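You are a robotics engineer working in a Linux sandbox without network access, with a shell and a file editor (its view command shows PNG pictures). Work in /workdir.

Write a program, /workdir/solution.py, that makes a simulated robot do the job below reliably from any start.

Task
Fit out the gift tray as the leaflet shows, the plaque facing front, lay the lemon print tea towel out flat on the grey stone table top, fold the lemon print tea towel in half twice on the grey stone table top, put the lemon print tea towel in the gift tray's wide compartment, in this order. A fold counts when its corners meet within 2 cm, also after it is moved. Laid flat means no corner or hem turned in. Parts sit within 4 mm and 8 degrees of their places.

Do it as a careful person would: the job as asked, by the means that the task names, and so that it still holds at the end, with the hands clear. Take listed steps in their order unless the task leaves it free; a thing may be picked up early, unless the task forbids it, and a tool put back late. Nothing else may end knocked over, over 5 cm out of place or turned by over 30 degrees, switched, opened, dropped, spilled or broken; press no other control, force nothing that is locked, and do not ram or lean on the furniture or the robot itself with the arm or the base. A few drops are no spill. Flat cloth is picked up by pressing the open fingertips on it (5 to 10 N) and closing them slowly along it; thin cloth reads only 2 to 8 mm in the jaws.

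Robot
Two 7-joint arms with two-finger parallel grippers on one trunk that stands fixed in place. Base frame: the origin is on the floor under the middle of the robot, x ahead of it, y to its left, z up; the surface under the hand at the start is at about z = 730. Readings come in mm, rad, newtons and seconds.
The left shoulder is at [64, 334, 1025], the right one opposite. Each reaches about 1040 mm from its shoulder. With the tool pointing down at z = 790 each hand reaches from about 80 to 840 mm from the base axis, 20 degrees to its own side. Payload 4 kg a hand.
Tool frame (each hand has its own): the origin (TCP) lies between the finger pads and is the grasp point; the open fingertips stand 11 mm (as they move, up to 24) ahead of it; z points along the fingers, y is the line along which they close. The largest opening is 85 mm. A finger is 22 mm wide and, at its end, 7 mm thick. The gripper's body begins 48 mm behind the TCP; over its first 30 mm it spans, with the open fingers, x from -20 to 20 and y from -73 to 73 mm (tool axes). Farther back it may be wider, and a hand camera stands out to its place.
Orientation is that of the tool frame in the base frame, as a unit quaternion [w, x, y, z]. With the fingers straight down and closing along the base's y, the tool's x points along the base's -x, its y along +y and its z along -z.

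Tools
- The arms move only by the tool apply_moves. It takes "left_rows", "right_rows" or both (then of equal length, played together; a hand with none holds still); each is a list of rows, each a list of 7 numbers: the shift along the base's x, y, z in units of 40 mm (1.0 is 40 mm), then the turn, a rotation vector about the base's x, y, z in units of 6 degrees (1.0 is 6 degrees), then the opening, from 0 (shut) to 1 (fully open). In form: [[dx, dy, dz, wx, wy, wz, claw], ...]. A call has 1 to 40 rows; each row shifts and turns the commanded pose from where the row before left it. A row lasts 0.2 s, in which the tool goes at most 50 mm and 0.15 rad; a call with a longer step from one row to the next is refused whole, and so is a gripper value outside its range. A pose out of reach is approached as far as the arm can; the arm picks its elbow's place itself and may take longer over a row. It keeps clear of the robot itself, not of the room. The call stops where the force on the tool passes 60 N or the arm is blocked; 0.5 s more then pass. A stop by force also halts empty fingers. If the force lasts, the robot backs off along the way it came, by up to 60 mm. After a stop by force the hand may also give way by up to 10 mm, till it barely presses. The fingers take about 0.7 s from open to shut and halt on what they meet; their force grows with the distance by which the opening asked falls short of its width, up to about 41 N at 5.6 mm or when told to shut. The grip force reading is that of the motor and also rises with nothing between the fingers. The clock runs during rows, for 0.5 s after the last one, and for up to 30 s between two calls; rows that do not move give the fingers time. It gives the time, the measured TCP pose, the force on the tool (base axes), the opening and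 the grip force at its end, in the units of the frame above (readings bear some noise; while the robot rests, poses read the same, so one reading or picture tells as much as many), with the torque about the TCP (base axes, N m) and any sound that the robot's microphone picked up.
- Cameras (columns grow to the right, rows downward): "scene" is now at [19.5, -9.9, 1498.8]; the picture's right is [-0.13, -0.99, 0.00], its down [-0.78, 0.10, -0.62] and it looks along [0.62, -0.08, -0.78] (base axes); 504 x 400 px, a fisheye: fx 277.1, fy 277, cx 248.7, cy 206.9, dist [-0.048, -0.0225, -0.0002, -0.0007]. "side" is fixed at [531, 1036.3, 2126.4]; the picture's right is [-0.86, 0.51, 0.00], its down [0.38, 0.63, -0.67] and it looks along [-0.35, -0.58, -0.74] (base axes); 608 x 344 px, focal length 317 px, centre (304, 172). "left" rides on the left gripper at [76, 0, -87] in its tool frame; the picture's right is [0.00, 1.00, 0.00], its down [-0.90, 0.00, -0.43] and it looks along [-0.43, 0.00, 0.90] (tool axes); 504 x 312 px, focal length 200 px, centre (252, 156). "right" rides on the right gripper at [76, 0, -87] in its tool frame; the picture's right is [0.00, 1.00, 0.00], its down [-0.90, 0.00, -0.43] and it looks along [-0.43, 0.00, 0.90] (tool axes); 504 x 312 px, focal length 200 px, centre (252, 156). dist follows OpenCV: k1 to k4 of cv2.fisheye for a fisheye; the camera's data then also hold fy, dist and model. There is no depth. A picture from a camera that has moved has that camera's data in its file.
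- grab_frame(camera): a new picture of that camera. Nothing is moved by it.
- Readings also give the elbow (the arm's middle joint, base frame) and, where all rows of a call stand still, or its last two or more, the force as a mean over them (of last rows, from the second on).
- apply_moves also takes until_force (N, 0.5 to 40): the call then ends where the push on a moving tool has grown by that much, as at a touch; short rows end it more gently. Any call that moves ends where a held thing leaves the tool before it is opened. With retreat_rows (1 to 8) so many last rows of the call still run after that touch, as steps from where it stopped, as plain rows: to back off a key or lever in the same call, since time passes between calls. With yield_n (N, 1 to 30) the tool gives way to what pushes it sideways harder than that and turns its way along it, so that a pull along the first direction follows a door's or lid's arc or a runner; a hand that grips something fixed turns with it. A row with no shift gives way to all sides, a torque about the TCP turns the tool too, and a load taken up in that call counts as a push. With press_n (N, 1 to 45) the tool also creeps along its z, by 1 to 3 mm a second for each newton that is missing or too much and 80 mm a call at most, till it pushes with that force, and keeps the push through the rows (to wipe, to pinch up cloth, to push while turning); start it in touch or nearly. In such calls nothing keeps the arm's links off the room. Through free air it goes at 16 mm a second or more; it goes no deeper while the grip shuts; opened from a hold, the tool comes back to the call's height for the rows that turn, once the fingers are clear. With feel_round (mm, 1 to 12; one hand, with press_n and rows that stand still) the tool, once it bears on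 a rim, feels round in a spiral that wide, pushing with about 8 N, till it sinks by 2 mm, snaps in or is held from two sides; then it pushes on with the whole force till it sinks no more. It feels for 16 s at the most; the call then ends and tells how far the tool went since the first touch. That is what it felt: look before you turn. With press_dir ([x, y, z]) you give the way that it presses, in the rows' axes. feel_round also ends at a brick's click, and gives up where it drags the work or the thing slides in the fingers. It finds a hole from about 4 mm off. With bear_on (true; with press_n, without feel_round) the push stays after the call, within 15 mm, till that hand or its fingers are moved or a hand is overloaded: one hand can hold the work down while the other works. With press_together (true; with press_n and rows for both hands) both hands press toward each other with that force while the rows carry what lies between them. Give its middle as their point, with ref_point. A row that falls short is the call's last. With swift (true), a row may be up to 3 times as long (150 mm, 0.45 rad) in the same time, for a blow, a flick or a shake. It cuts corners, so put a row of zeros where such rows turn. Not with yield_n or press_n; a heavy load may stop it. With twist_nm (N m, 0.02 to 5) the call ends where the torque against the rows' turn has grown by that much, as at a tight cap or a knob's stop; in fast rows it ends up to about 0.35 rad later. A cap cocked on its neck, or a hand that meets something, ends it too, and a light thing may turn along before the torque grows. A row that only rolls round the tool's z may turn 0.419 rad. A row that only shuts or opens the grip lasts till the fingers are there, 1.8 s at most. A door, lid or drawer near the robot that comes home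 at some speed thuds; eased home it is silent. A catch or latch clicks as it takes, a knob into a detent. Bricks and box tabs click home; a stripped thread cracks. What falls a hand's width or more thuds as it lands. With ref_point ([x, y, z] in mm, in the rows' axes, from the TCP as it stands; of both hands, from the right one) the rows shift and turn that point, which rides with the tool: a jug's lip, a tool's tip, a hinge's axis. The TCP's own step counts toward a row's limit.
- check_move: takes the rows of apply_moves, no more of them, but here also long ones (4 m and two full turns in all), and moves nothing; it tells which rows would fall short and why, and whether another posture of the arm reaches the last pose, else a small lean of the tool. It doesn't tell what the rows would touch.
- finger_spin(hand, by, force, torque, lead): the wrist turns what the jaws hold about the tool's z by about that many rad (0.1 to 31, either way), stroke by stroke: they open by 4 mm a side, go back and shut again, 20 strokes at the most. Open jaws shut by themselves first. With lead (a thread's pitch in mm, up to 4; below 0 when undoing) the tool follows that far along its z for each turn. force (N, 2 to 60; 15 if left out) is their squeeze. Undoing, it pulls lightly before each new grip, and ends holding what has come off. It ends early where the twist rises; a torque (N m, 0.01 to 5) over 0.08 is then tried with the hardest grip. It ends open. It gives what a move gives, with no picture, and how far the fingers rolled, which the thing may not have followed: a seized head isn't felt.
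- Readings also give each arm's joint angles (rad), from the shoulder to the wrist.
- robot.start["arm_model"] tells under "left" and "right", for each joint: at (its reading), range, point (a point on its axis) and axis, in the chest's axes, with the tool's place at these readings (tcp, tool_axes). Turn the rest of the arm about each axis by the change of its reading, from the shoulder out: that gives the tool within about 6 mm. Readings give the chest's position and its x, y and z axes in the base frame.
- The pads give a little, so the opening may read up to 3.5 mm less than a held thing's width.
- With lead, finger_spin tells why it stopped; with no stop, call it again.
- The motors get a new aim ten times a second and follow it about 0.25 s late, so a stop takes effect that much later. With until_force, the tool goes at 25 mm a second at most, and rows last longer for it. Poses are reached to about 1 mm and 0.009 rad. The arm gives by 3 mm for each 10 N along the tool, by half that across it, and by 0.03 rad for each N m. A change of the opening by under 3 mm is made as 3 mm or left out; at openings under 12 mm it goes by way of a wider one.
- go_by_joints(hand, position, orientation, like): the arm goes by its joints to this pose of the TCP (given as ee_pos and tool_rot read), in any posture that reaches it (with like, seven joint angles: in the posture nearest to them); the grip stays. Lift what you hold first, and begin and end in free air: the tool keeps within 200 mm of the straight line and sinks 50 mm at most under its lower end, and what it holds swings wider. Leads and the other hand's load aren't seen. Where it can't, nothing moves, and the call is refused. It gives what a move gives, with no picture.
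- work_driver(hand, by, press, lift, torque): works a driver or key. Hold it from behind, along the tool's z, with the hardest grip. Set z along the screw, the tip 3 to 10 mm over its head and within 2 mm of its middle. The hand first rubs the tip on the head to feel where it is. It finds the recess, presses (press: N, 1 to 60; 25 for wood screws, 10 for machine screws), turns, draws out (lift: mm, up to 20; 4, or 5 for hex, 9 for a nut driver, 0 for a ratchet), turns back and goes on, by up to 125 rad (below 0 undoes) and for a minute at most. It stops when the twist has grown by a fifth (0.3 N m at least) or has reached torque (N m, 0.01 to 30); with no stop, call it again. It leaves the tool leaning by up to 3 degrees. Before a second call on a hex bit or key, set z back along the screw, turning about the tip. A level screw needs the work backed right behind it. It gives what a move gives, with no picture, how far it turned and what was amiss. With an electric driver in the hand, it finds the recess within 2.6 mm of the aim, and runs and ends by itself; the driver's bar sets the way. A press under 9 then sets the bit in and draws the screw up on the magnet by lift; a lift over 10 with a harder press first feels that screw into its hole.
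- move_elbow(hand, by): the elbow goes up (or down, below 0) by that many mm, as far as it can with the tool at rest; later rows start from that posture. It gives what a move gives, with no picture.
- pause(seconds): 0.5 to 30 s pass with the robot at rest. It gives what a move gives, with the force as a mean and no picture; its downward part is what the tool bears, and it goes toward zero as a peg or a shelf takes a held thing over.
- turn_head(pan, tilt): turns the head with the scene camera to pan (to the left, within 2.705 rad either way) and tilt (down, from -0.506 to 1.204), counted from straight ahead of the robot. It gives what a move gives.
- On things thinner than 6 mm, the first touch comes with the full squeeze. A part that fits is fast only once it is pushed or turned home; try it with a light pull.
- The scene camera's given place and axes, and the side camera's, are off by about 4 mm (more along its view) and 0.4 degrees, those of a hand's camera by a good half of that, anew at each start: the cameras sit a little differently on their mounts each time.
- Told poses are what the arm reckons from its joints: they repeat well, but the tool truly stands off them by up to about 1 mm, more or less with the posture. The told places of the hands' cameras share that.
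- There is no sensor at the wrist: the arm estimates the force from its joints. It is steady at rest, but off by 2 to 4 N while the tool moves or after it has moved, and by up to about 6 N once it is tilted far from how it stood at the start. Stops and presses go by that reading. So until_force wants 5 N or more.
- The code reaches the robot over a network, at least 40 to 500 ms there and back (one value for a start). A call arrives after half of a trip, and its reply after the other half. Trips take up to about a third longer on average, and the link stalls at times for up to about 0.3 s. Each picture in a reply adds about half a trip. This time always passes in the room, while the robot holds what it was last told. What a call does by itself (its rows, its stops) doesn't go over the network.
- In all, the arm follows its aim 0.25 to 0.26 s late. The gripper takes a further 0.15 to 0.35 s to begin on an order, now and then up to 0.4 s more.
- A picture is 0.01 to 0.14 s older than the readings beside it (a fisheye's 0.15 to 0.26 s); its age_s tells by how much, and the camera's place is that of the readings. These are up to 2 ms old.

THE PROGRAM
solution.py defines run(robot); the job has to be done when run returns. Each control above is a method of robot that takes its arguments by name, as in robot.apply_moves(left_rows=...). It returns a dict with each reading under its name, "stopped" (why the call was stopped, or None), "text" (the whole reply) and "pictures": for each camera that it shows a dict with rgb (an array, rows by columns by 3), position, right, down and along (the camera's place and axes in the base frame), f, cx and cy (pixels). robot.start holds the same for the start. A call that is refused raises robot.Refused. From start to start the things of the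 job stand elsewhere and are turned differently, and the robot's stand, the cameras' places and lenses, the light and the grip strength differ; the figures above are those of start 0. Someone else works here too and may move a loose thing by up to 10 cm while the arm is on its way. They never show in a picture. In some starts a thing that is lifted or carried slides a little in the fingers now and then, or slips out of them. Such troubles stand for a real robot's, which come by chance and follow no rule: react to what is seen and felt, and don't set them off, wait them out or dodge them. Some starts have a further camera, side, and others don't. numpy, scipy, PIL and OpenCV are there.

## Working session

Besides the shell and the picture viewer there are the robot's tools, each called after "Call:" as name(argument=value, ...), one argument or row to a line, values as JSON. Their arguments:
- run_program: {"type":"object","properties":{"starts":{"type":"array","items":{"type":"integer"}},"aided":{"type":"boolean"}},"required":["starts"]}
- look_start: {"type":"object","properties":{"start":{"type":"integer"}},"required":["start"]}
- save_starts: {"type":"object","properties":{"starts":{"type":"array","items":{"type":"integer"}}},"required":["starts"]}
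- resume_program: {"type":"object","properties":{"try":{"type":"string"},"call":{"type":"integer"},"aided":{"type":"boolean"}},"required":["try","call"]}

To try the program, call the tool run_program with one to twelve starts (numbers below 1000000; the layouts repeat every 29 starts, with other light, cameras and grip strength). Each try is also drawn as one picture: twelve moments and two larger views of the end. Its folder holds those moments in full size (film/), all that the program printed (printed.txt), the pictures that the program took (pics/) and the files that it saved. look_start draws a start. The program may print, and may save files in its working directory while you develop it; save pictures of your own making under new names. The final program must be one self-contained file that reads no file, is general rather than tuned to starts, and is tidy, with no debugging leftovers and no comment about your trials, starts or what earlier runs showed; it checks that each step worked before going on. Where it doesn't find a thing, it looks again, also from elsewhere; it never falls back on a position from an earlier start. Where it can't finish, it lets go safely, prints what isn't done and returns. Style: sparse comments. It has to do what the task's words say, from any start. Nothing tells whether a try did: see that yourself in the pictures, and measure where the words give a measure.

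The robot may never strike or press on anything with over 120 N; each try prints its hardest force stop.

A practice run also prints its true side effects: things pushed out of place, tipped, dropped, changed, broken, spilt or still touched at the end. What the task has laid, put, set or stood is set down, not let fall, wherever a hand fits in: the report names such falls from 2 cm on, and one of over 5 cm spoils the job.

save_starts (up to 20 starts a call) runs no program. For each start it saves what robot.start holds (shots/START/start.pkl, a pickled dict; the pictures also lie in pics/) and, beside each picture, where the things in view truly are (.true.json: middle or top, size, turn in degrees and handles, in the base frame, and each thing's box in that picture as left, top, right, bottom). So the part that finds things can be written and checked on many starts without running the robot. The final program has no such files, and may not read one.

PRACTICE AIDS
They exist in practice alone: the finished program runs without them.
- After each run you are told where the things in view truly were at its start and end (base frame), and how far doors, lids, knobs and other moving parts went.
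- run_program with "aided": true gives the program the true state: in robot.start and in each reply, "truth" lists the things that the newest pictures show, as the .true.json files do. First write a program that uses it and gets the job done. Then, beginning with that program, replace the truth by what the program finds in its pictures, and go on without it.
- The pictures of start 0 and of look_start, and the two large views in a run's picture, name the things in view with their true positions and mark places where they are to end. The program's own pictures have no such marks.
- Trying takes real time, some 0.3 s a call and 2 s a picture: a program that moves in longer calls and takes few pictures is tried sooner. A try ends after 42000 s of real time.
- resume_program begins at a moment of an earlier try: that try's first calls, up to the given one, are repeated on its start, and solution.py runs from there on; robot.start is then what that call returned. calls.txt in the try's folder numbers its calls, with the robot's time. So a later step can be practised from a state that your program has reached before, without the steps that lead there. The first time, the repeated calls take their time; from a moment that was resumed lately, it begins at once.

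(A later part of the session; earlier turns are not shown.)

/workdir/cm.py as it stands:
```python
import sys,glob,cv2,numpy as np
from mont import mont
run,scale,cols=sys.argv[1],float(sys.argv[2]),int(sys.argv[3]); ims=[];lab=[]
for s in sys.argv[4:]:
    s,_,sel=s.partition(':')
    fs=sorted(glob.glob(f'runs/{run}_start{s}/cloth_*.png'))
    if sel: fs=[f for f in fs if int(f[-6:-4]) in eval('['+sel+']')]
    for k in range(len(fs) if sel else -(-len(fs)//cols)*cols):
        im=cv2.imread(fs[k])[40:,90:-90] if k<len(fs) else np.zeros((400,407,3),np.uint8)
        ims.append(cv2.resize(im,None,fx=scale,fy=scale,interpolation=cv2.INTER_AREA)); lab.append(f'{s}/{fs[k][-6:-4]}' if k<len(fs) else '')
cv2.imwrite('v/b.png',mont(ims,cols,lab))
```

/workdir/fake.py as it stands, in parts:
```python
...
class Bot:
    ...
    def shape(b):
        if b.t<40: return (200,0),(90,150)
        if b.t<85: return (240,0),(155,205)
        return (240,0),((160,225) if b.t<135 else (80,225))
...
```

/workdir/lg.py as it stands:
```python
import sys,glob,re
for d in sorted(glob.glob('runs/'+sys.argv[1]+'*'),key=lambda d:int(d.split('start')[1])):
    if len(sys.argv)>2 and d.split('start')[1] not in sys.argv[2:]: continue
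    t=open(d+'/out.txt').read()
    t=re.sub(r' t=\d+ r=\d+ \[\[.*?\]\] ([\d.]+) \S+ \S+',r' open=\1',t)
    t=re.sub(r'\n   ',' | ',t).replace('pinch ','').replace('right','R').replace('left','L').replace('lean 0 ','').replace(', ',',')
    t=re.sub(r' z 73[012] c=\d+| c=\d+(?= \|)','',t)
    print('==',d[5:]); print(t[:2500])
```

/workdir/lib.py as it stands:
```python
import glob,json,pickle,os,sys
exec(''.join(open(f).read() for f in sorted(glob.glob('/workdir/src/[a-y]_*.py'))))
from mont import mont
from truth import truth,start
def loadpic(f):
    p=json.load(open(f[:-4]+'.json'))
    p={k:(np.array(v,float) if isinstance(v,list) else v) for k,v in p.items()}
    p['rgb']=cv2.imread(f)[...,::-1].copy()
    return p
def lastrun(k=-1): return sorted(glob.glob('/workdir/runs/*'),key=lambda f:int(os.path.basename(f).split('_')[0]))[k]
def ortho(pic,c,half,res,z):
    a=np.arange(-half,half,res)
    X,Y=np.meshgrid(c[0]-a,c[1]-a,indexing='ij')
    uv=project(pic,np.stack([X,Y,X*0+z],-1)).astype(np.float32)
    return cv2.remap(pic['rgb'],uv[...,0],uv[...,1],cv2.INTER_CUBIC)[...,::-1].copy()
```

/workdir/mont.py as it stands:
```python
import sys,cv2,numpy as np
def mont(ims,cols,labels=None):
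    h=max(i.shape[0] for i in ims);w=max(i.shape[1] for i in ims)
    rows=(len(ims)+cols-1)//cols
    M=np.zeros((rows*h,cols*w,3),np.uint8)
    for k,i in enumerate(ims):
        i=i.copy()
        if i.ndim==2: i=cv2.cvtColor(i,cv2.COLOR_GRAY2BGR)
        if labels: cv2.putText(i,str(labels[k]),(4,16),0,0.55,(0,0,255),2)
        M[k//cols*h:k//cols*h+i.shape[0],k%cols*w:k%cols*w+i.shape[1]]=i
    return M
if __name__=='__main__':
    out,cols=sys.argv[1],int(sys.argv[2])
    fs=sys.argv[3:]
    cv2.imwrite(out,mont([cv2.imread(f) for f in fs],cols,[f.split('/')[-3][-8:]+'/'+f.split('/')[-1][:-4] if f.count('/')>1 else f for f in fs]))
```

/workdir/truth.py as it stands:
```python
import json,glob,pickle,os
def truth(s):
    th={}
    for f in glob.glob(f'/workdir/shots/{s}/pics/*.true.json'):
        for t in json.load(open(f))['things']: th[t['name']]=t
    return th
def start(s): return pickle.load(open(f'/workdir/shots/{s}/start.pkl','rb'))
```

Call:
run_program(
  starts=[0,1,3,4,7,10,11,12,17,19,22,27],
  aided=true,
)

```text
start 0: the program ran to its end; ended at 23 s after 9 calls; force stops 0; side effects: none; picture: runs/012_start0/film.png
truly, at the start (base frame, mm): wooden gift tray middle [465.0, -780.0, 748.0], turned 173.0 degrees; tray divider middle [443.0, -98.0, 761.0], turned -68.0 degrees; blue gift cup middle [286.0, -14.0, 764.0], turned 73.0 degrees; yellow gift cup middle [380.0, 7.0, 764.0], turned 30.0 degrees; green gift cup middle [416.0, 103.0, 749.0], turned -119.0 degrees; citrus candle middle [472.0, 3.0, 764.0], turned 39.0 degrees; gift plaque middle [522.0, 30.0, 768.0], turned -68.0 degrees; lemon print tea towel middle [443.0, -405.0, 748.0], its own corners [[508.0, -369.0, 731.0], [385.0, -299.0, 731.0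], [418.0, -551.0, 731.0], [574.0, -447.0, 731.0]], 32% lying open; grey stone table top top [635.0, -362.0, 730.0], turned 91.0 degrees; gift tray's wide compartment top [511.0, -786.0, 736.0], turned 173.0 degrees; cup board middle [420.0, -42.0, 740.0], turned -68.0 degrees
truly, at the end (base frame, mm): wooden gift tray middle [465.0, -780.0, 748.0], turned 173.0 degrees; tray divider middle [443.0, -98.0, 761.0], turned -68.0 degrees; blue gift cup middle [286.0, -14.0, 764.0], turned 73.0 degrees; yellow gift cup middle [380.0, 7.0, 764.0], turned 30.0 degrees; green gift cup middle [416.0, 103.0, 749.0], turned -119.0 degrees; citrus candle middle [472.0, 3.0, 764.0], turned 39.0 degrees; gift plaque middle [522.0, 30.0, 768.0], turned -68.0 degrees; lemon print tea towel middle [443.0, -405.0, 748.0], its own corners [[508.0, -369.0, 731.0], [385.0, -299.0, 731.0], [418.0, -551.0, 731.0], [574.0, -447.0, 731.0]], 32% lying open; grey stone table top top [635.0, -362.0, 730.0], turned 91.0 degrees; gift tray's wide compartment top [511.0, -786.0, 736.0], turned 173.0 degrees; folded blue t-shirt middle [608.0, 462.0, 781.0], turned -89.0 degrees; folded blue t-shirt middle [609.0, 457.0, 761.0], turned -88.0 degrees; terracotta tile middle [414.0, 469.0, 734.0], turned -89.0 degrees; folded blue t-shirt middle [607.0, 463.0, 740.0], turned -90.0 degrees

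start 1: the program ran to its end; ended at 378 s after 127 calls; force stops 0; side effects: none; picture: runs/012_start1/film.png
truly, at the start (base frame, mm): wooden gift tray middle [509.0, -490.0, 748.0], turned 166.0 degrees; tray divider middle [460.0, 176.0, 761.0], turned -71.0 degrees; blue gift cup middle [479.0, 233.0, 764.0], turned 126.0 degrees; yellow gift cup middle [493.0, 328.0, 764.0], turned -86.0 degrees; green gift cup middle [313.0, 215.0, 764.0], turned -147.0 degrees; citrus candle middle [374.0, 284.0, 764.0], turned -24.0 degrees; gift plaque middle [546.0, 300.0, 768.0], turned -71.0 degrees; lemon print tea towel middle [486.0, -84.0, 749.0], its own corners [[571.0, -56.0, 731.0], [427.0, 23.0, 731.0], [437.0, -220.0, 731.0], [622.0, -195.0, 732.0]], 34% lying open; grey stone table top top [637.0, -68.0, 730.0], turned 93.0 degrees; gift tray's wide compartment top [554.0, -501.0, 736.0], turned 166.0 degrees; cup board middle [440.0, 233.0, 740.0], turned -71.0 degrees; gift tray leaflet middle [826.0, -336.0, 863.0], turned -80.0 degrees
truly, at the end (base frame, mm): wooden gift tray middle [509.0, -490.0, 748.0], turned 166.0 degrees; tray divider middle [460.0, 176.0, 761.0], turned -71.0 degrees; blue gift cup middle [479.0, 233.0, 764.0], turned 126.0 degrees; yellow gift cup middle [493.0, 328.0, 764.0], turned -86.0 degrees; green gift cup middle [313.0, 215.0, 764.0], turned -147.0 degrees; citrus candle middle [374.0, 284.0, 764.0], turned -24.0 degrees; gift plaque middle [546.0, 300.0, 768.0], turned -71.0 degrees; lemon print tea towel middle [489.0, -104.0, 732.0], its own corners [[651.0, -306.0, 731.0], [633.0, 123.0, 735.0], [329.0, 114.0, 743.0], [378.0, -302.0, 731.0]], 96% lying open; grey stone table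 top top [637.0, -68.0, 730.0], turned 93.0 degrees; gift tray's wide compartment top [554.0, -501.0, 736.0], turned 166.0 degrees; cup board middle [440.0, 233.0, 740.0], turned -71.0 degrees

start 3: the program ran to its end; ended at 20 s after 8 calls; force stops 0; side effects: none; picture: runs/012_start3/film.png
truly, at the start (base frame, mm): wooden gift tray middle [456.0, -607.0, 748.0], turned -91.0 degrees; tray divider middle [401.0, 90.0, 761.0], turned -85.0 degrees; blue gift cup middle [314.0, 125.0, 764.0], turned 125.0 degrees; yellow gift cup middle [397.0, 170.0, 764.0], turned 170.0 degrees; green gift cup middle [316.0, 201.0, 764.0], turned 10.0 degrees; citrus candle middle [467.0, 200.0, 764.0], turned -147.0 degrees; gift plaque middle [514.0, 189.0, 768.0], turned -85.0 degrees; lemon print tea towel middle [406.0, -251.0, 749.0], its own corners [[484.0, -201.0, 731.0], [350.0, -149.0, 731.0], [387.0, -391.0, 731.0], [544.0, -302.0, 731.0]], 30% lying open; grey stone table top top [636.0, -174.0, 730.0], turned 95.0 degrees; gift tray's wide compartment top [457.0, -561.0, 736.0], turned -91.0 degrees; cup board middle [395.0, 150.0, 740.0], turned -85.0 degrees; gift tray leaflet middle [851.0, -500.0, 863.0], turned -74.0 degrees
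truly, at the end (base frame, mm): wooden gift tray middle [456.0, -607.0, 748.0], turned -91.0 degrees; tray divider middle [401.0, 90.0, 761.0], turned -85.0 degrees; blue gift cup middle [314.0, 125.0, 764.0], turned 125.0 degrees; yellow gift cup middle [397.0, 170.0, 764.0], turned 170.0 degrees; green gift cup middle [316.0, 201.0, 764.0], turned 10.0 degrees; citrus candle middle [467.0, 200.0, 764.0], turned -147.0 degrees; gift plaque middle [514.0, 189.0, 768.0], turned -85.0 degrees; lemon print tea towel middle [406.0, -251.0, 749.0], its own corners [[484.0, -201.0, 731.0], [350.0, -149.0, 731.0], [387.0, -391.0, 731.0], [544.0, -302.0, 731.0]], 30% lying open; grey stone table top top [636.0, -174.0, 730.0], turned 95.0 degrees; gift tray's wide compartment top [457.0, -561.0, 736.0], turned -91.0 degrees; folded blue t-shirt middle [546.0, 646.0, 781.0], turned -84.0 degrees; folded blue t-shirt middle [547.0, 641.0, 761.0], turned -83.0 degrees; folded blue t-shirt middle [544.0, 647.0, 740.0], turned -86.0 degrees; terracotta tile middle [351.0, 637.0, 734.0], turned -85.0 degrees

start 4: the program ran to its end; ended at 23 s after 9 calls; force stops 0; side effects: none; picture: runs/012_start4/film.png
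truly, at the start (base frame, mm): wooden gift tray middle [434.0, -818.0, 748.0], turned -79.0 degrees; tray divider middle [381.0, -124.0, 761.0], turned -86.0 degrees; blue gift cup middle [287.0, -85.0, 764.0], turned 152.0 degrees; yellow gift cup middle [375.0, -9.0, 764.0], turned -86.0 degrees; green gift cup middle [359.0, -83.0, 764.0], turned -13.0 degrees; citrus candle middle [440.0, -36.0, 764.0], turned 73.0 degrees; gift plaque middle [496.0, -27.0, 768.0], turned -86.0 degrees; lemon print tea towel middle [402.0, -366.0, 748.0], its own corners [[497.0, -335.0, 731.0], [353.0, -253.0, 731.0], [379.0, -492.0, 731.0], [528.0, -391.0, 737.0]], 33% lying open; grey stone table top top [620.0, -394.0, 730.0], turned 94.0 degrees; gift tray's wide compartment top [425.0, -773.0, 736.0], turned -79.0 degrees; cup board middle [377.0, -64.0, 740.0], turned -86.0 degrees; gift tray leaflet middle [805.0, -650.0, 863.0], turned -71.0 degrees
truly, at the end (base frame, mm): wooden gift tray middle [434.0, -818.0, 748.0], turned -79.0 degrees; tray divider middle [381.0, -124.0, 761.0], turned -86.0 degrees; blue gift cup middle [287.0, -85.0, 764.0], turned 152.0 degrees; yellow gift cup middle [375.0, -9.0, 764.0], turned -86.0 degrees; green gift cup middle [359.0, -83.0, 764.0], turned -13.0 degrees; citrus candle middle [440.0, -36.0, 764.0], turned 73.0 degrees; gift plaque middle [496.0, -27.0, 768.0], turned -86.0 degrees; lemon print tea towel middle [402.0, -366.0, 748.0], its own corners [[497.0, -335.0, 731.0], [353.0, -253.0, 731.0], [379.0, -492.0, 731.0], [528.0, -391.0, 737.0]], 33% lying open; grey stone table top top [620.0, -394.0, 730.0], turned 94.0 degrees; gift tray's wide compartment top [425.0, -773.0, 736.0], turned -79.0 degrees; folded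 blue t-shirt middle [553.0, 428.0, 781.0], turned -86.0 degrees; folded blue t-shirt middle [554.0, 423.0, 761.0], turned -85.0 degrees; folded blue t-shirt middle [552.0, 429.0, 740.0], turned -88.0 degrees; terracotta tile middle [359.0, 425.0, 734.0], turned -86.0 degrees

start 7: the program ran to its end; ended at 22 s after 9 calls; force stops 0; side effects: none; picture: runs/012_start7/film.png
truly, at the start (base frame, mm): wooden gift tray middle [403.0, -730.0, 748.0], turned -7.0 degrees; tray divider middle [412.0, -18.0, 761.0], turned -85.0 degrees; blue gift cup middle [358.0, 23.0, 764.0], turned 141.0 degrees; yellow gift cup middle [416.0, 167.0, 749.0], turned -135.0 degrees; green gift cup middle [287.0, 165.0, 749.0], turned -33.0 degrees; citrus candle middle [484.0, 26.0, 764.0], turned -4.0 degrees; gift plaque middle [526.0, 79.0, 768.0], turned -85.0 degrees; lemon print tea towel middle [341.0, -320.0, 751.0], its own corners [[431.0, -318.0, 731.0], [328.0, -194.0, 731.0], [274.0, -433.0, 731.0], [440.0, -325.0, 749.0]], 28% lying open; grey stone table top top [597.0, -311.0, 730.0], turned 85.0 degrees; cup board middle [407.0, 41.0, 740.0], turned -85.0 degrees; gift tray leaflet middle [801.0, -682.0, 863.0], turned -107.0 degrees
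truly, at the end (base frame, mm): wooden gift tray middle [403.0, -730.0, 748.0], turned -7.0 degrees; tray divider middle [412.0, -18.0, 761.0], turned -85.0 degrees; blue gift cup middle [358.0, 23.0, 764.0], turned 141.0 degrees; yellow gift cup middle [416.0, 167.0, 749.0], turned -135.0 degrees; green gift cup middle [287.0, 165.0, 749.0], turned -33.0 degrees; citrus candle middle [484.0, 26.0, 764.0], turned -4.0 degrees; gift plaque middle [526.0, 79.0, 768.0], turned -85.0 degrees; lemon print tea towel middle [341.0, -320.0, 751.0], its own corners [[431.0, -318.0, 731.0], [328.0, -194.0, 731.0], [274.0, -433.0, 731.0], [440.0, -325.0, 749.0]], 28% lying open; grey stone table top top [597.0, -311.0, 730.0], turned 85.0 degrees; gift tray's wide compartment top [357.0, -724.0, 736.0], turned -7.0 degrees; folded blue t-shirt middle [649.0, 512.0, 781.0], turned -94.0 degrees; terracotta tile middle [456.0, 537.0, 734.0], turned -95.0 degrees; gift tray leaflet middle [801.0, -682.0, 863.0], turned -107.0 degrees; folded blue t-shirt middle [649.0, 507.0, 761.0], turned -93.0 degrees; folded blue t-shirt middle [648.0, 513.0, 740.0], turned -96.0 degrees

start 10: the program ran to its end; ended at 535 s after 165 calls; force stops 0; side effects: none; picture: runs/012_start10/film.png
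truly, at the start (base frame, mm): wooden gift tray middle [459.0, -477.0, 748.0], turned 179.0 degrees; tray divider middle [400.0, 211.0, 761.0], turned -83.0 degrees; blue gift cup middle [390.0, 269.0, 764.0], turned -74.0 degrees; yellow gift cup middle [362.0, 402.0, 749.0], turned 7.0 degrees; green gift cup middle [303.0, 304.0, 764.0], turned -88.0 degrees; citrus candle middle [429.0, 359.0, 764.0], turned 63.0 degrees; gift plaque middle [510.0, 314.0, 768.0], turned -83.0 degrees; lemon print tea towel middle [386.0, 33.0, 749.0], its own corners [[471.0, 43.0, 731.0], [355.0, 152.0, 731.0], [351.0, -97.0, 731.0], [495.0, 32.0, 732.0]], 29% lying open; grey stone table top top [596.0, -42.0, 730.0], turned 92.0 degrees; gift tray's wide compartment top [505.0, -478.0, 736.0], turned 179.0 degrees; cup board middle [392.0, 270.0, 740.0], turned -83.0 degrees; gift tray leaflet middle [878.0, -308.0, 863.0], turned -91.0 degrees
truly, at the end (base frame, mm): wooden gift tray middle [459.0, -479.0, 748.0], turned 179.0 degrees; tray divider middle [400.0, 211.0, 761.0], turned -83.0 degrees; blue gift cup middle [390.0, 269.0, 764.0], turned -74.0 degrees; yellow gift cup middle [362.0, 402.0, 749.0], turned 7.0 degrees; green gift cup middle [303.0, 304.0, 764.0], turned -88.0 degrees; citrus candle middle [429.0, 359.0, 764.0], turned 63.0 degrees; gift plaque middle [510.0, 314.0, 768.0], turned -83.0 degrees; lemon print tea towel middle [489.0, -493.0, 749.0], its own corners [[516.0, -363.0, 738.0], [486.0, -362.0, 749.0], [579.0, -407.0, 743.0], [581.0, -414.0, 737.0]], 24% lying open; grey stone table top top [596.0, -42.0, 730.0], turned 92.0 degrees; gift tray's wide compartment top [505.0, -480.0, 736.0], turned 179.0 degrees; cup board middle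 [392.0, 270.0, 740.0], turned -83.0 degrees; gift tray leaflet middle [878.0, -308.0, 863.0], turned -91.0 degrees

start 11: the program ran to its end; ended at 21 s after 9 calls; force stops 0; side effects: none; picture: runs/012_start11/film.png
truly, at the start (base frame, mm): wooden gift tray middle [388.0, -876.0, 748.0], turned -94.0 degrees; tray divider middle [441.0, -171.0, 761.0], turned -84.0 degrees; blue gift cup middle [416.0, -123.0, 764.0], turned 23.0 degrees; yellow gift cup middle [263.0, -44.0, 756.0], turned -165.0 degrees; green gift cup middle [367.0, -42.0, 764.0], turned -115.0 degrees; citrus candle middle [306.0, -117.0, 764.0], turned 162.0 degrees; gift plaque middle [554.0, -71.0, 768.0], turned -84.0 degrees; lemon print tea towel middle [332.0, -526.0, 748.0], its own corners [[411.0, -506.0, 731.0], [301.0, -406.0, 731.0], [295.0, -654.0, 731.0], [440.0, -551.0, 731.0]], 28% lying open; grey stone table top top [582.0, -498.0, 730.0], turned 85.0 degrees; gift tray's wide compartment top [391.0, -830.0, 736.0], turned -94.0 degrees; cup board middle [435.0, -111.0, 740.0], turned -84.0 degrees
truly, at the end (base frame, mm): wooden gift tray middle [388.0, -876.0, 748.0], turned -94.0 degrees; tray divider middle [441.0, -171.0, 761.0], turned -84.0 degrees; blue gift cup middle [416.0, -123.0, 764.0], turned 23.0 degrees; yellow gift cup middle [263.0, -44.0, 756.0], turned -165.0 degrees; green gift cup middle [367.0, -42.0, 764.0], turned -115.0 degrees; citrus candle middle [306.0, -117.0, 764.0], turned 162.0 degrees; gift plaque middle [554.0, -71.0, 768.0], turned -84.0 degrees; lemon print tea towel middle [332.0, -526.0, 748.0], its own corners [[411.0, -506.0, 731.0], [301.0, -406.0, 731.0], [295.0, -654.0, 731.0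], [440.0, -551.0, 731.0]], 28% lying open; grey stone table top top [582.0, -498.0, 730.0], turned 85.0 degrees; gift tray's wide compartment top [391.0, -830.0, 736.0], turned -94.0 degrees; terracotta tile middle [444.0, 350.0, 734.0], turned -95.0 degrees; folded blue t-shirt middle [637.0, 324.0, 781.0], turned -95.0 degrees; folded blue t-shirt middle [637.0, 319.0, 761.0], turned -93.0 degrees; folded blue t-shirt middle [636.0, 326.0, 740.0], turned -96.0 degrees

start 12: the program ran to its end; ended at 23 s after 10 calls; force stops 0; side effects: none; picture: runs/012_start12/film.png
truly, at the start (base frame, mm): wooden gift tray middle [480.0, -716.0, 748.0], turned -71.0 degrees; tray divider middle [403.0, -36.0, 761.0], turned -86.0 degrees; blue gift cup middle [467.0, 12.0, 764.0], turned -24.0 degrees; yellow gift cup middle [367.0, 82.0, 764.0], turned 32.0 degrees; green gift cup middle [270.0, 28.0, 764.0], turned 43.0 degrees; citrus candle middle [470.0, 145.0, 748.0], turned 177.0 degrees; gift plaque middle [519.0, 60.0, 768.0], turned -86.0 degrees; lemon print tea towel middle [375.0, -316.0, 749.0], its own corners [[458.0, -292.0, 731.0], [322.0, -218.0, 731.0], [337.0, -456.0, 731.0], [494.0, -354.0, 731.0]], 30% lying open; grey stone table top top [632.0, -307.0, 730.0], turned 94.0 degrees; gift tray's wide compartment top [465.0, -672.0, 736.0], turned -71.0 degrees; cup board middle [399.0, 23.0, 740.0], turned -86.0 degrees; gift tray leaflet middle [815.0, -567.0, 863.0], turned -85.0 degrees
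truly, at the end (base frame, mm): wooden gift tray middle [480.0, -716.0, 748.0], turned -71.0 degrees; tray divider middle [403.0, -36.0, 761.0], turned -86.0 degrees; blue gift cup middle [467.0, 12.0, 764.0], turned -24.0 degrees; yellow gift cup middle [367.0, 82.0, 764.0], turned 32.0 degrees; green gift cup middle [270.0, 28.0, 764.0], turned 43.0 degrees; citrus candle middle [470.0, 145.0, 748.0], turned 177.0 degrees; gift plaque middle [519.0, 60.0, 768.0], turned -86.0 degrees; lemon print tea towel middle [375.0, -316.0, 749.0], its own corners [[458.0, -292.0, 731.0], [322.0, -218.0, 731.0], [337.0, -456.0, 731.0], [494.0, -354.0, 731.0]], 30% lying open; grey stone table top top [632.0, -307.0, 730.0], turned 94.0 degrees; gift tray's wide compartment top [465.0, -672.0, 736.0], turned -71.0 degrees; folded blue t-shirt middle [563.0, 515.0, 781.0], turned -86.0 degrees; folded blue t-shirt middle [564.0, 510.0, 761.0], turned -85.0 degrees; folded blue t-shirt middle [562.0, 516.0, 740.0], turned -88.0 degrees; terracotta tile middle [368.0, 511.0, 734.0], turned -86.0 degrees; gift tray leaflet middle [815.0, -567.0, 863.0], turned -85.0 degrees

start 17: the program ran to its end; ended at 27 s after 10 calls; force stops 0; side effects: none; picture: runs/012_start17/film.png
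truly, at the start (base frame, mm): wooden gift tray middle [403.0, -695.0, 748.0], turned -88.0 degrees; tray divider middle [386.0, 2.0, 761.0], turned -93.0 degrees; blue gift cup middle [359.0, 66.0, 764.0], turned 114.0 degrees; yellow gift cup middle [334.0, 200.0, 749.0], turned -18.0 degrees; green gift cup middle [258.0, 79.0, 764.0], turned 76.0 degrees; citrus candle middle [448.0, 63.0, 764.0], turned -93.0 degrees; gift plaque middle [513.0, 82.0, 768.0], turned -93.0 degrees; lemon print tea towel middle [352.0, -285.0, 748.0], its own corners [[444.0, -286.0, 731.0], [328.0, -178.0, 731.0], [285.0, -407.0, 731.0], [468.0, -342.0, 732.0]], 30% lying open; grey stone table top top [588.0, -281.0, 730.0], turned 88.0 degrees; gift tray's wide compartment top [401.0, -649.0, 736.0], turned -88.0 degrees; cup board middle [390.0, 62.0, 740.0], turned -93.0 degrees; gift tray leaflet middle [739.0, -540.0, 863.0], turned -98.0 degrees
truly, at the end (base frame, mm): wooden gift tray middle [403.0, -695.0, 748.0], turned -88.0 degrees; tray divider middle [386.0, 2.0, 761.0], turned -93.0 degrees; blue gift cup middle [359.0, 66.0, 764.0], turned 114.0 degrees; yellow gift cup middle [334.0, 200.0, 749.0], turned -18.0 degrees; green gift cup middle [258.0, 79.0, 764.0], turned 76.0 degrees; citrus candle middle [448.0, 63.0, 764.0], turned -93.0 degrees; gift plaque middle [513.0, 82.0, 768.0], turned -93.0 degrees; lemon print tea towel middle [352.0, -285.0, 748.0], its own corners [[444.0, -286.0, 731.0], [328.0, -178.0, 731.0], [285.0, -407.0, 731.0], [468.0, -342.0, 732.0]], 30% lying open; grey stone table top top [588.0, -281.0, 730.0], turned 88.0 degrees; gift tray's wide compartment top [401.0, -649.0, 736.0], turned -88.0 degrees; folded blue t-shirt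 middle [609.0, 543.0, 781.0], turned -92.0 degrees; folded blue t-shirt middle [610.0, 538.0, 761.0], turned -91.0 degrees; terracotta tile middle [415.0, 561.0, 734.0], turned -92.0 degrees; folded blue t-shirt middle [608.0, 545.0, 740.0], turned -94.0 degrees; gift tray leaflet middle [739.0, -540.0, 863.0], turned -98.0 degrees

start 19: the program ran to its end; ended at 22 s after 8 calls; force stops 0; side effects: none; picture: runs/012_start19/film.png
truly, at the start (base frame, mm): wooden gift tray middle [503.0, -769.0, 748.0], turned -95.0 degrees; tray divider middle [405.0, -76.0, 761.0], turned -74.0 degrees; blue gift cup middle [370.0, -41.0, 764.0], turned 3.0 degrees; yellow gift cup middle [462.0, 2.0, 764.0], turned 25.0 degrees; green gift cup middle [306.0, 82.0, 749.0], turned -153.0 degrees; citrus candle middle [432.0, 54.0, 764.0], turned 99.0 degrees; gift plaque middle [497.0, 42.0, 768.0], turned -74.0 degrees; lemon print tea towel middle [387.0, -381.0, 753.0], its own corners [[470.0, -363.0, 731.0], [350.0, -267.0, 731.0], [325.0, -510.0, 731.0], [491.0, -410.0, 731.0]], 26% lying open; grey stone table top top [641.0, -360.0, 730.0], turned 96.0 degrees; gift tray's wide compartment top [507.0, -723.0, 736.0], turned -95.0 degrees; cup board middle [388.0, -19.0, 740.0], turned -74.0 degrees
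truly, at the end (base frame, mm): wooden gift tray middle [503.0, -769.0, 748.0], turned -95.0 degrees; tray divider middle [405.0, -76.0, 761.0], turned -74.0 degrees; blue gift cup middle [370.0, -41.0, 764.0], turned 3.0 degrees; yellow gift cup middle [462.0, 2.0, 764.0], turned 25.0 degrees; green gift cup middle [306.0, 82.0, 749.0], turned -153.0 degrees; citrus candle middle [432.0, 54.0, 764.0], turned 99.0 degrees; gift plaque middle [497.0, 42.0, 768.0], turned -74.0 degrees; lemon print tea towel middle [387.0, -381.0, 753.0], its own corners [[470.0, -363.0, 731.0], [350.0, -267.0, 731.0], [325.0, -510.0, 731.0], [491.0, -410.0, 731.0]], 26% lying open; grey stone table top top [641.0, -360.0, 730.0], turned 96.0 degrees; gift tray's wide compartment top [507.0, -723.0, 736.0], turned -95.0 degrees; folded blue t-shirt middle [537.0, 458.0, 781.0], turned -84.0 degrees; folded blue t-shirt middle [538.0, 453.0, 761.0], turned -82.0 degrees; folded blue t-shirt middle [536.0, 459.0, 740.0], turned -85.0 degrees; terracotta tile middle [343.0, 447.0, 734.0], turned -84.0 degrees; gift tray leaflet middle [852.0, -700.0, 863.0], turned -86.0 degrees

start 22: the program ran to its end; ended at 20 s after 8 calls; force stops 0; side effects: none; picture: runs/012_start22/film.png
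truly, at the start (base frame, mm): wooden gift tray middle [379.0, -824.0, 748.0], turned -98.0 degrees; tray divider middle [404.0, -121.0, 761.0], turned -94.0 degrees; blue gift cup middle [356.0, -53.0, 764.0], turned -94.0 degrees; yellow gift cup middle [295.0, -66.0, 764.0], turned 179.0 degrees; green gift cup middle [375.0, 18.0, 764.0], turned 149.0 degrees; citrus candle middle [478.0, -40.0, 764.0], turned 104.0 degrees; gift plaque middle [531.0, -41.0, 768.0], turned -94.0 degrees; lemon print tea towel middle [369.0, -438.0, 748.0], its own corners [[456.0, -414.0, 731.0], [336.0, -317.0, 731.0], [320.0, -567.0, 731.0], [479.0, -455.0, 731.0]], 30% lying open; grey stone table top top [593.0, -425.0, 730.0], turned 85.0 degrees; gift tray's wide compartment top [385.0, -778.0, 736.0], turned -98.0 degrees; cup board middle [408.0, -61.0, 740.0], turned -94.0 degrees; gift tray leaflet middle [792.0, -778.0, 863.0], turned -96.0 degrees
truly, at the end (base frame, mm): wooden gift tray middle [379.0, -824.0, 748.0], turned -98.0 degrees; tray divider middle [404.0, -121.0, 761.0], turned -94.0 degrees; blue gift cup middle [356.0, -53.0, 764.0], turned -94.0 degrees; yellow gift cup middle [295.0, -66.0, 764.0], turned 179.0 degrees; green gift cup middle [375.0, 18.0, 764.0], turned 149.0 degrees; citrus candle middle [478.0, -40.0, 764.0], turned 104.0 degrees; gift plaque middle [531.0, -41.0, 768.0], turned -94.0 degrees; lemon print tea towel middle [369.0, -438.0, 748.0], its own corners [[456.0, -414.0, 731.0], [336.0, -317.0, 731.0], [320.0, -567.0, 731.0], [479.0, -455.0, 731.0]], 30% lying open; grey stone table top top [593.0, -425.0, 730.0], turned 85.0 degrees; gift tray's wide compartment top [385.0, -778.0, 736.0], turned -98.0 degrees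; terracotta tile middle [458.0, 423.0, 734.0], turned -95.0 degrees; folded blue t-shirt middle [651.0, 397.0, 781.0], turned -95.0 degrees; folded blue t-shirt middle [651.0, 392.0, 761.0], turned -94.0 degrees; folded blue t-shirt middle [650.0, 398.0, 740.0], turned -96.0 degrees

start 27: the program ran to its end; ended at 355 s after 115 calls; force stops 0; side effects: none; picture: runs/012_start27/film.png
truly, at the start (base frame, mm): wooden gift tray middle [490.0, -525.0, 748.0], turned -90.0 degrees; tray divider middle [404.0, 177.0, 761.0], turned -94.0 degrees; blue gift cup middle [345.0, 239.0, 764.0], turned -166.0 degrees; yellow gift cup middle [385.0, 365.0, 749.0], turned -2.0 degrees; green gift cup middle [273.0, 248.0, 764.0], turned 43.0 degrees; citrus candle middle [476.0, 237.0, 764.0], turned 23.0 degrees; gift plaque middle [532.0, 255.0, 768.0], turned -94.0 degrees; lemon print tea towel middle [437.0, -141.0, 748.0], its own corners [[517.0, -115.0, 731.0], [392.0, -20.0, 731.0], [409.0, -274.0, 731.0], [544.0, -132.0, 742.0]], 30% lying open; grey stone table top top [630.0, -94.0, 730.0], turned 92.0 degrees; gift tray's wide compartment top [490.0, -479.0, 736.0], turned -90.0 degrees; cup board middle [408.0, 236.0, 740.0], turned -94.0 degrees; gift tray leaflet middle [868.0, -356.0, 863.0], turned -101.0 degrees
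truly, at the end (base frame, mm): wooden gift tray middle [490.0, -525.0, 748.0], turned -90.0 degrees; tray divider middle [404.0, 177.0, 761.0], turned -94.0 degrees; blue gift cup middle [345.0, 239.0, 764.0], turned -166.0 degrees; yellow gift cup middle [385.0, 365.0, 749.0], turned -2.0 degrees; green gift cup middle [273.0, 248.0, 764.0], turned 43.0 degrees; citrus candle middle [476.0, 237.0, 764.0], turned 23.0 degrees; gift plaque middle [532.0, 255.0, 768.0], turned -94.0 degrees; lemon print tea towel middle [398.0, -28.0, 751.0], its own corners [[454.0, 55.0, 744.0], [423.0, 1.0, 762.0], [482.0, -93.0, 731.0], [372.0, -29.0, 731.0]], 17% lying open; grey stone table top top [630.0, -94.0, 730.0], turned 92.0 degrees; gift tray's wide compartment top [490.0, -479.0, 736.0], turned -90.0 degrees; cup board middle [408.0, 236.0, 740.0], turned -94.0 degrees
```

```bash
cd /workdir; cat runs/012_start0/out.txt; sed -i 's/t\[:2500\]/t[:4500]/' lg.py; python lg.py 012 1 10 27; ls runs/012_start0/pics runs/012_start10/pics | grep png | tr '\n' ' '
```

```text
Traceback (most recent call last):
  File "solution.py", line 1249, in run
    try: f(robot)
         ~^^^^^^^
  File "solution.py", line 1276, in run
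    g.look('right',at(thing(g,'cup board')['centre'],750),340)
                      ~~~~~~~~~~~~~~~~~~~~^^^^^^^^^^
TypeError: 'NoneType' object is not subscriptable

== 012_start1
key 68 unslide 0 46 bed [225.0,-24.0] 0 225.0
S1r a=0.35 n=1 c=14 open=0.34 | R 2.3 | carried [2.3]  
S2l a=0.31 n=0 c=21 open=0.3 | L 3.1 z 733 | carried [3.1,2.3] span 320  | carried [3.1,2.3] span 443  | carried [3.1,2.3] span 441 
S3r a=0.45 n=2 c=31 open=0.52 | R 1.6 z 733 | shake away [0,1] | carried [3.1,1.6] span 330  | carried [3.1,1.6] span 352 taut | carried [3.1,1.6] span 347 
S4r a=0.89 n=2 c=47 open=0.88 | R 2.3 z 733 | L 3.1 | shake away [0,1] | carried [2.7,2.3] span 330  | carried [2.7,2.3] span 356  | carried [2.7,2.3] span 354 
S5r a=0.86 n=3 c=63 open=0.86 | R 2.0 z 733 | L 3.1 z 738 | shake toward [1,0] | carried [2.0,2.0] span 299  | carried [2.3,2.0] span 317 taut | carried [2.3,2.0] span 312 
S6r a=0.91 n=3 c=79 open=0.9 | R 2.3 z 733 | L 3.5 | shake away [1,1] | carried [2.0,2.3] span 344  | carried [2.0,2.3] span 354  | carried [2.0,2.3] span 352 
S7r a=0.91 n=2 c=95 open=0.9 | R 3.1 z 733 | L 2.7 z 739 | shake away [1,1] | carried [2.0,2.7] span 325  | carried [2.0,3.1] span 358  | carried [2.0,3.1] span 356 
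S8r a=0.98 n=3 c=111 open=0.97 | R 2.7 z 733 | L 2.3 z 733 | shake away [1,1] | carried [2.3,2.7] span 328  | carried [2.3,2.7] span 358  | carried [2.3,2.7] span 356 
S9r a=0.98 n=2 c=127 open=0.96
NOT FLAT
~^^^^^^^
  File "solution.py",line 1138,in first_fold |  return self.fold(tips,self.first_lays(),SHORT / 2,opening,1.5,7) |         ~~~~~~~~~^^^^^^^^^^^^^^^^^^^^^^^^^^^^^^^^^^^^^^^^^^^^^^^^^^^^^
  File "solution.py",line 1113,in fold |  raise Trouble("the hands do not reach the fold")
<run_path>.Trouble: the hands do not reach the fold


== 012_start10
  ! 7 ['stopped in row 10 (R hand): the arm was blocked (upper arm on something outside); the commanded pose is now the measured one']
  ! 10 ['stopped in row 4 (R hand): the arm was blocked (upper arm on something outside); the commanded pose is now the measured one']
  ! 12 ['stopped in row 4 (R hand): the arm was blocked (upper arm on something outside); the commanded pose is now the measured one']
the R hand does not get to [ 312. -509.  846.]
key 42 unslide 0 52 bed [233.0,-24.0] 0 222.5
S1r a=0.31 n=0 c=17 open=0.29 | R 5.8 z 734 | carried [2.5]   | carried [2.5]  
S2r a=0.31 n=1 c=27 open=0.29 | R 2.9 z 734 | carried [2.9]  
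S3l a=0.23 n=0 c=35 open=0.25 | L 6.5 z 737 | carried [4.0,2.9] span 242  | carry failed the towel slips out of the fingers | carried [3.2,0.0] span 376  | put_down Slipped: the towel slips out of the fingers
S4r a=0.31 n=2 c=50 open=0.31 | R 6.8 z 734 | carried [2.5]  
S5l a=0.30 n=0 c=57 open=0.29 | L 2.9 z 735 | carried [2.5,2.5] span 313  | carried [2.5,2.5] span 407  | carried [2.5,2.5] span 405 
S6r a=0.51 n=2 c=67 open=0.59 | R 2.9 z 733 | shake away [0,1] | carried [2.5,2.9] span 306  | carried [2.9,2.9] span 332  | carried [2.5,2.9] span 330 
S7r a=0.96 n=2 c=83 open=0.94 | R 3.6 z 734 | L 7.2 z 734 | shake away [0,1] | carried [2.5,3.6] span 301  | carried [2.5,3.6] span 330 taut | carried [2.5,3.6] span 325 
S8r a=0.96 n=3 c=99 open=0.93 | R 2.5 lean 2 z 733 | L 2.9 z 733 | shake toward [1,1] | carried [2.9,2.9] span 378  | carried [2.9,2.9] span 384  | carried [2.9,2.9] span 382 
S9r a=0.91 n=3 c=115 open=0.89
NOT FLAT | R 6.8 z 733 | L 2.5 z 733 | carried [2.5,2.9] span 428 
HANG c=124 open=0.13 | carried [2.5,2.9] span 428 
LAID c=126 open=0.5
S10r a=0.51 n=2 c=133 open=0.51
FOLD1 [164. 464.] [4,13,442,445,446,449] | R 3.2 lean 16 z 736 | L 3.2 lean 16 z 735 | carried [3.2,3.2] span 132 
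HANG c=142 open=0.08 | carried [3.6,3.2] span 132 
LAID c=144 open=0.28
S11r a=0.30 n=2 c=151 open=0.29
FOLD2 60 9 [272. 197.] [15,25,105,113,122,129] | R 7.6 z 735 | carried [5.8]  
HANG c=158 open=0.09 | carried [8.3]  
LAID c=160 open=0.22
END c=165 open=0.24
TRAY 56 9 [9,32,77,83,103,109]

== 012_start27
key 94 unslide 0 52 bed [233.0,-16.0] 0 222.5
S1r a=0.32 n=0 c=15 open=0.3 | R 1.6 z 733 c=18
  ! 19 ['stopped in row 15 (R hand): the held thing L the tool; the commanded pose is now the measured one'] | carry failed the towel slips out of the fingers | carried [0.0]   | put_down Slipped: the towel slips out of the fingers
S2r a=0.22 n=0 c=26 open=0.23 | R 8.0 z 739 | carried [2.8]   | carried [2.8]  
S3r a=0.38 n=2 c=36 open=0.36 | R 3.2 z 733 c=40
  ! 41 ['stopped in row 3 (R hand): the held thing L the tool; the commanded pose is now the measured one'] | carry failed the towel slips out of the fingers | carried [0.0]   | put_down Slipped: the towel slips out of the fingers
S4r a=0.36 n=2 c=46 open=0.35 | R 0.0 z 733 c=50
S5r a=0.36 n=2 c=55 open=0.35 | R 2.8 z 733 | carried [2.8]  
S6l a=0.26 n=0 c=62 open=0.28 | L 3.2 z 734 | carried [2.8,2.8] span 228  | carried [3.6,3.2] span 376 taut | carried [3.6,3.6] span 371 
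S7r a=0.48 n=1 c=72 open=0.53 | R 2.8 z 733 | shake away [0,1] | carried [2.4,2.4] span 313  | carried [2.4,2.4] span 361  | carried [2.4,2.4] span 359 
S8r a=0.42 n=2 c=83 open=0.42 | R 3.2 z 733 | carried [2.8]  
S9l a=0.27 n=0 c=90 open=0.3 | L 3.6 z 733 | carried [3.6,2.8] span 294  | carried [3.2,3.2] span 437  | carried [3.2,2.8] span 435 
S10r a=0.43 n=1 c=100 open=0.5 | R 2.4 z 733 | carried [3.2,2.0] span 160 
  ! 106 ['stopped in row 3 (R hand): the held thing L the tool; the commanded pose is now the measured one'] | carry failed the towel slips out of the fingers | carried [3.2,0.0] span 220  | put_down Slipped: the towel slips out of the fingers
S11r a=0.17 n=0 c=115 open=0.17
NOT FLAT

000_left.png 000_right.png 000_scene.png 000_side.png 007_scene.png 009_right.png 012_right.png 000_left.png 000_right.png 000_scene.png 000_side.png 006_scene.png 008_right.png 022_right.png 037_right.png 049_left.png 068_right.png 070_right.png 080_left.png 092_right.png 109_right.png 111_right.png 128_right.png 130_right.png 147_right.png 149_right.png 160_scene.png 162_scene.png 167_right.png 169_right.png 180_scene.png 182_scene.png 187_right.png 189_right.png 197_scene.png 199_scene.png 204_right.png 
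```

```bash
cd /workdir && python cm.py 012 0.72 5 1:1,2,3,4,5,6,7,8,9,10 10:3,4,5,6,7,8,9,10,11
```

```text
(no output)
```

View /workdir/v/b.png

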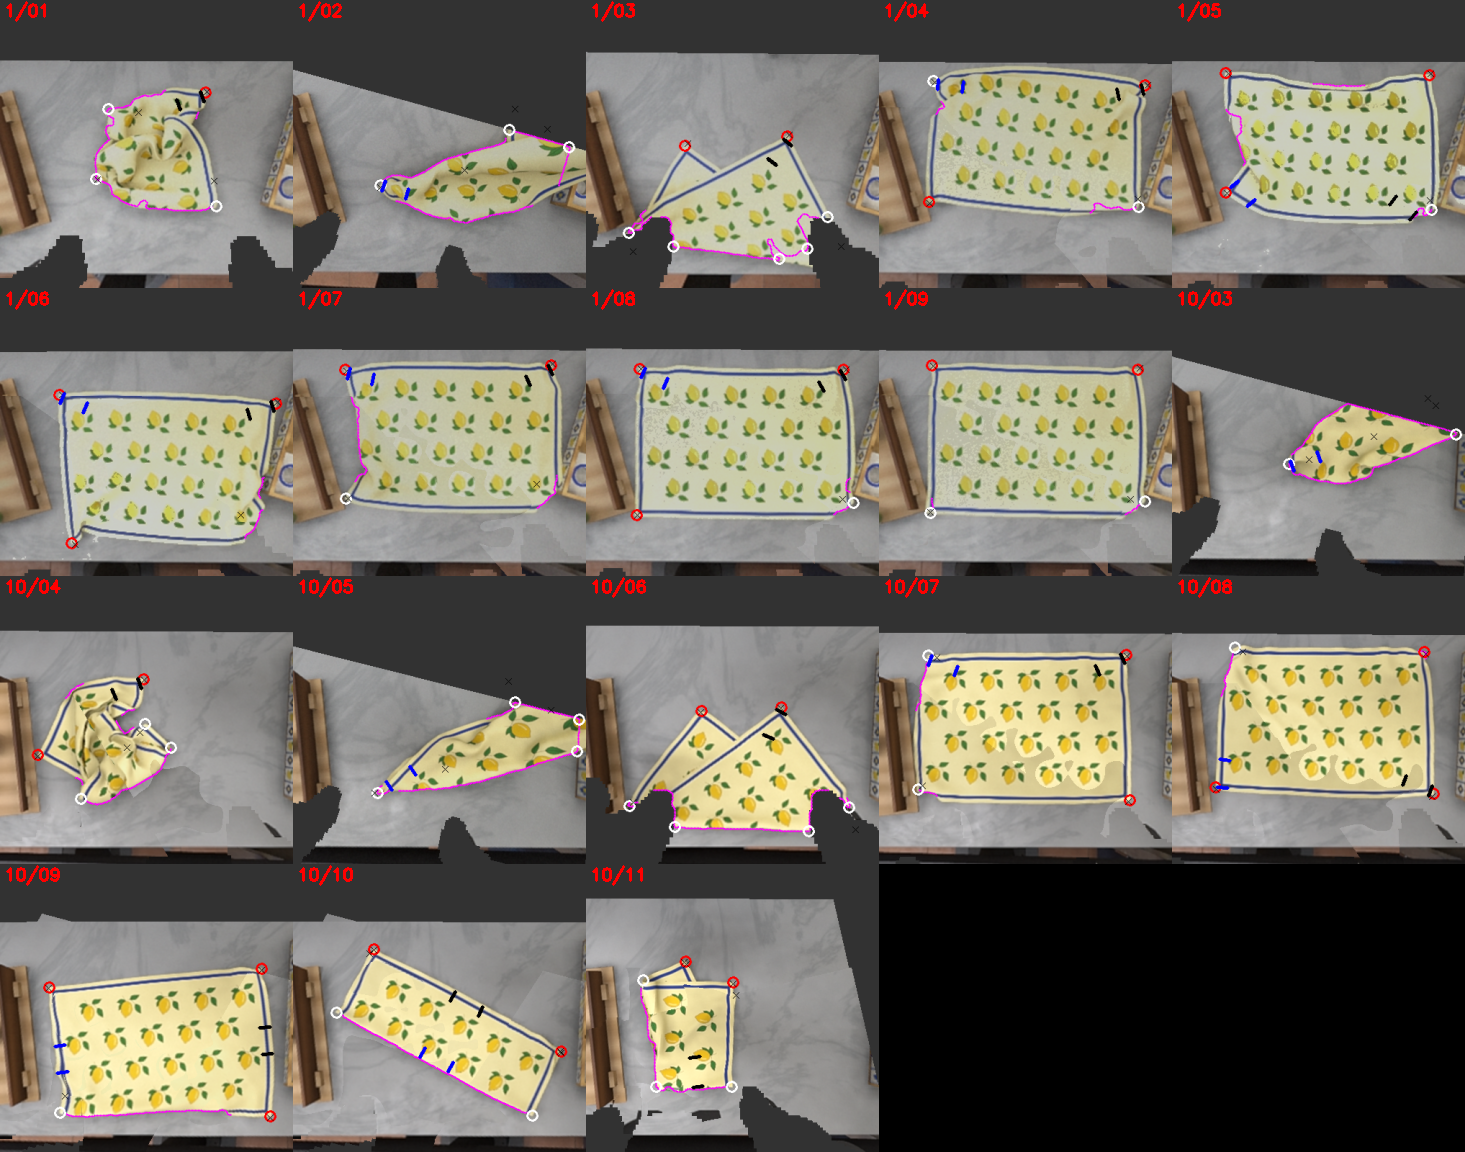

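```bash
cd /workdir && cat > sv.py <<'E'
import sys
from lib import *
ims=[];lab=[]
for a in sys.argv[3:]:
    d,_,sel=a.partition(':')
    fs=sorted(glob.glob(f'runs/{sys.argv[1]}_start{d}/pics/*_scene.png'))[2:]
    if sel: fs=[fs[i] for i in eval('['+sel+']') if i<len(fs)]
    for f in fs:
        im=cv2.imread(f); h,w=im.shape[:2]; ims.append(cv2.resize(im[h//2-105:h//2+105,w//2-120:w//2+120],None,fx=2,fy=2,interpolation=cv2.INTER_CUBIC)); lab.append(d+'/'+f[-13:-10])
cv2.imwrite('v/a.png',mont(ims,int(sys.argv[2]),lab))
E
python sv.py 012 3 10; grep -A0 -E 'HANG|LAID|S10|S11|END' runs/012_start10/out.txt
```

```text
HANG c=124 t=409 r=1918 [[444, -247, 49], [456, 194, 57], [459, 200, 48], [447, -245, 53]] 0.13 2.5 2.9
--
LAID c=126 t=415 r=1961 [[158, -255, 1], [370, 150, 1], [379, 141, 1], [162, -253, 2]] 0.5 2.5 2.9
S10r a=0.51 n=2 c=133 t=431 r=2001 [[165, -253, 1], [372, 145, 2], [381, 135, 2], [169, -252, 2]] 0.51 85.0 85.3
--
HANG c=142 t=468 r=2201 [[406, 102, 1], [454, 125, 1], [449, 12, 41], [429, 16, 43]] 0.08 3.2 3.2
--
LAID c=144 t=474 r=2254 [[348, 96, 1], [353, 99, 14], [309, -2, 1], [284, -8, 1]] 0.28 3.6 3.2
S11r a=0.30 n=2 c=151 t=490 r=2300 [[349, 95, 1], [354, 100, 14], [310, -2, 1], [286, -8, 1]] 0.29 85.3 85.3
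--
HANG c=158 t=519 r=2480 [[320, -306, 60], [307, -271, 63], [332, -210, 137], [360, -299, 109]] 0.09 85.3 5.8
--
LAID c=160 t=525 r=2526 [[301, -315, 9], [268, -314, 20], [355, -358, 17], [361, -370, 11]] 0.22 85.3 8.3
END c=165 t=535 r=2582 [[299, -318, 8], [269, -316, 19], [360, -364, 13], [362, -371, 7]] 0.24 85.3 85.0
```

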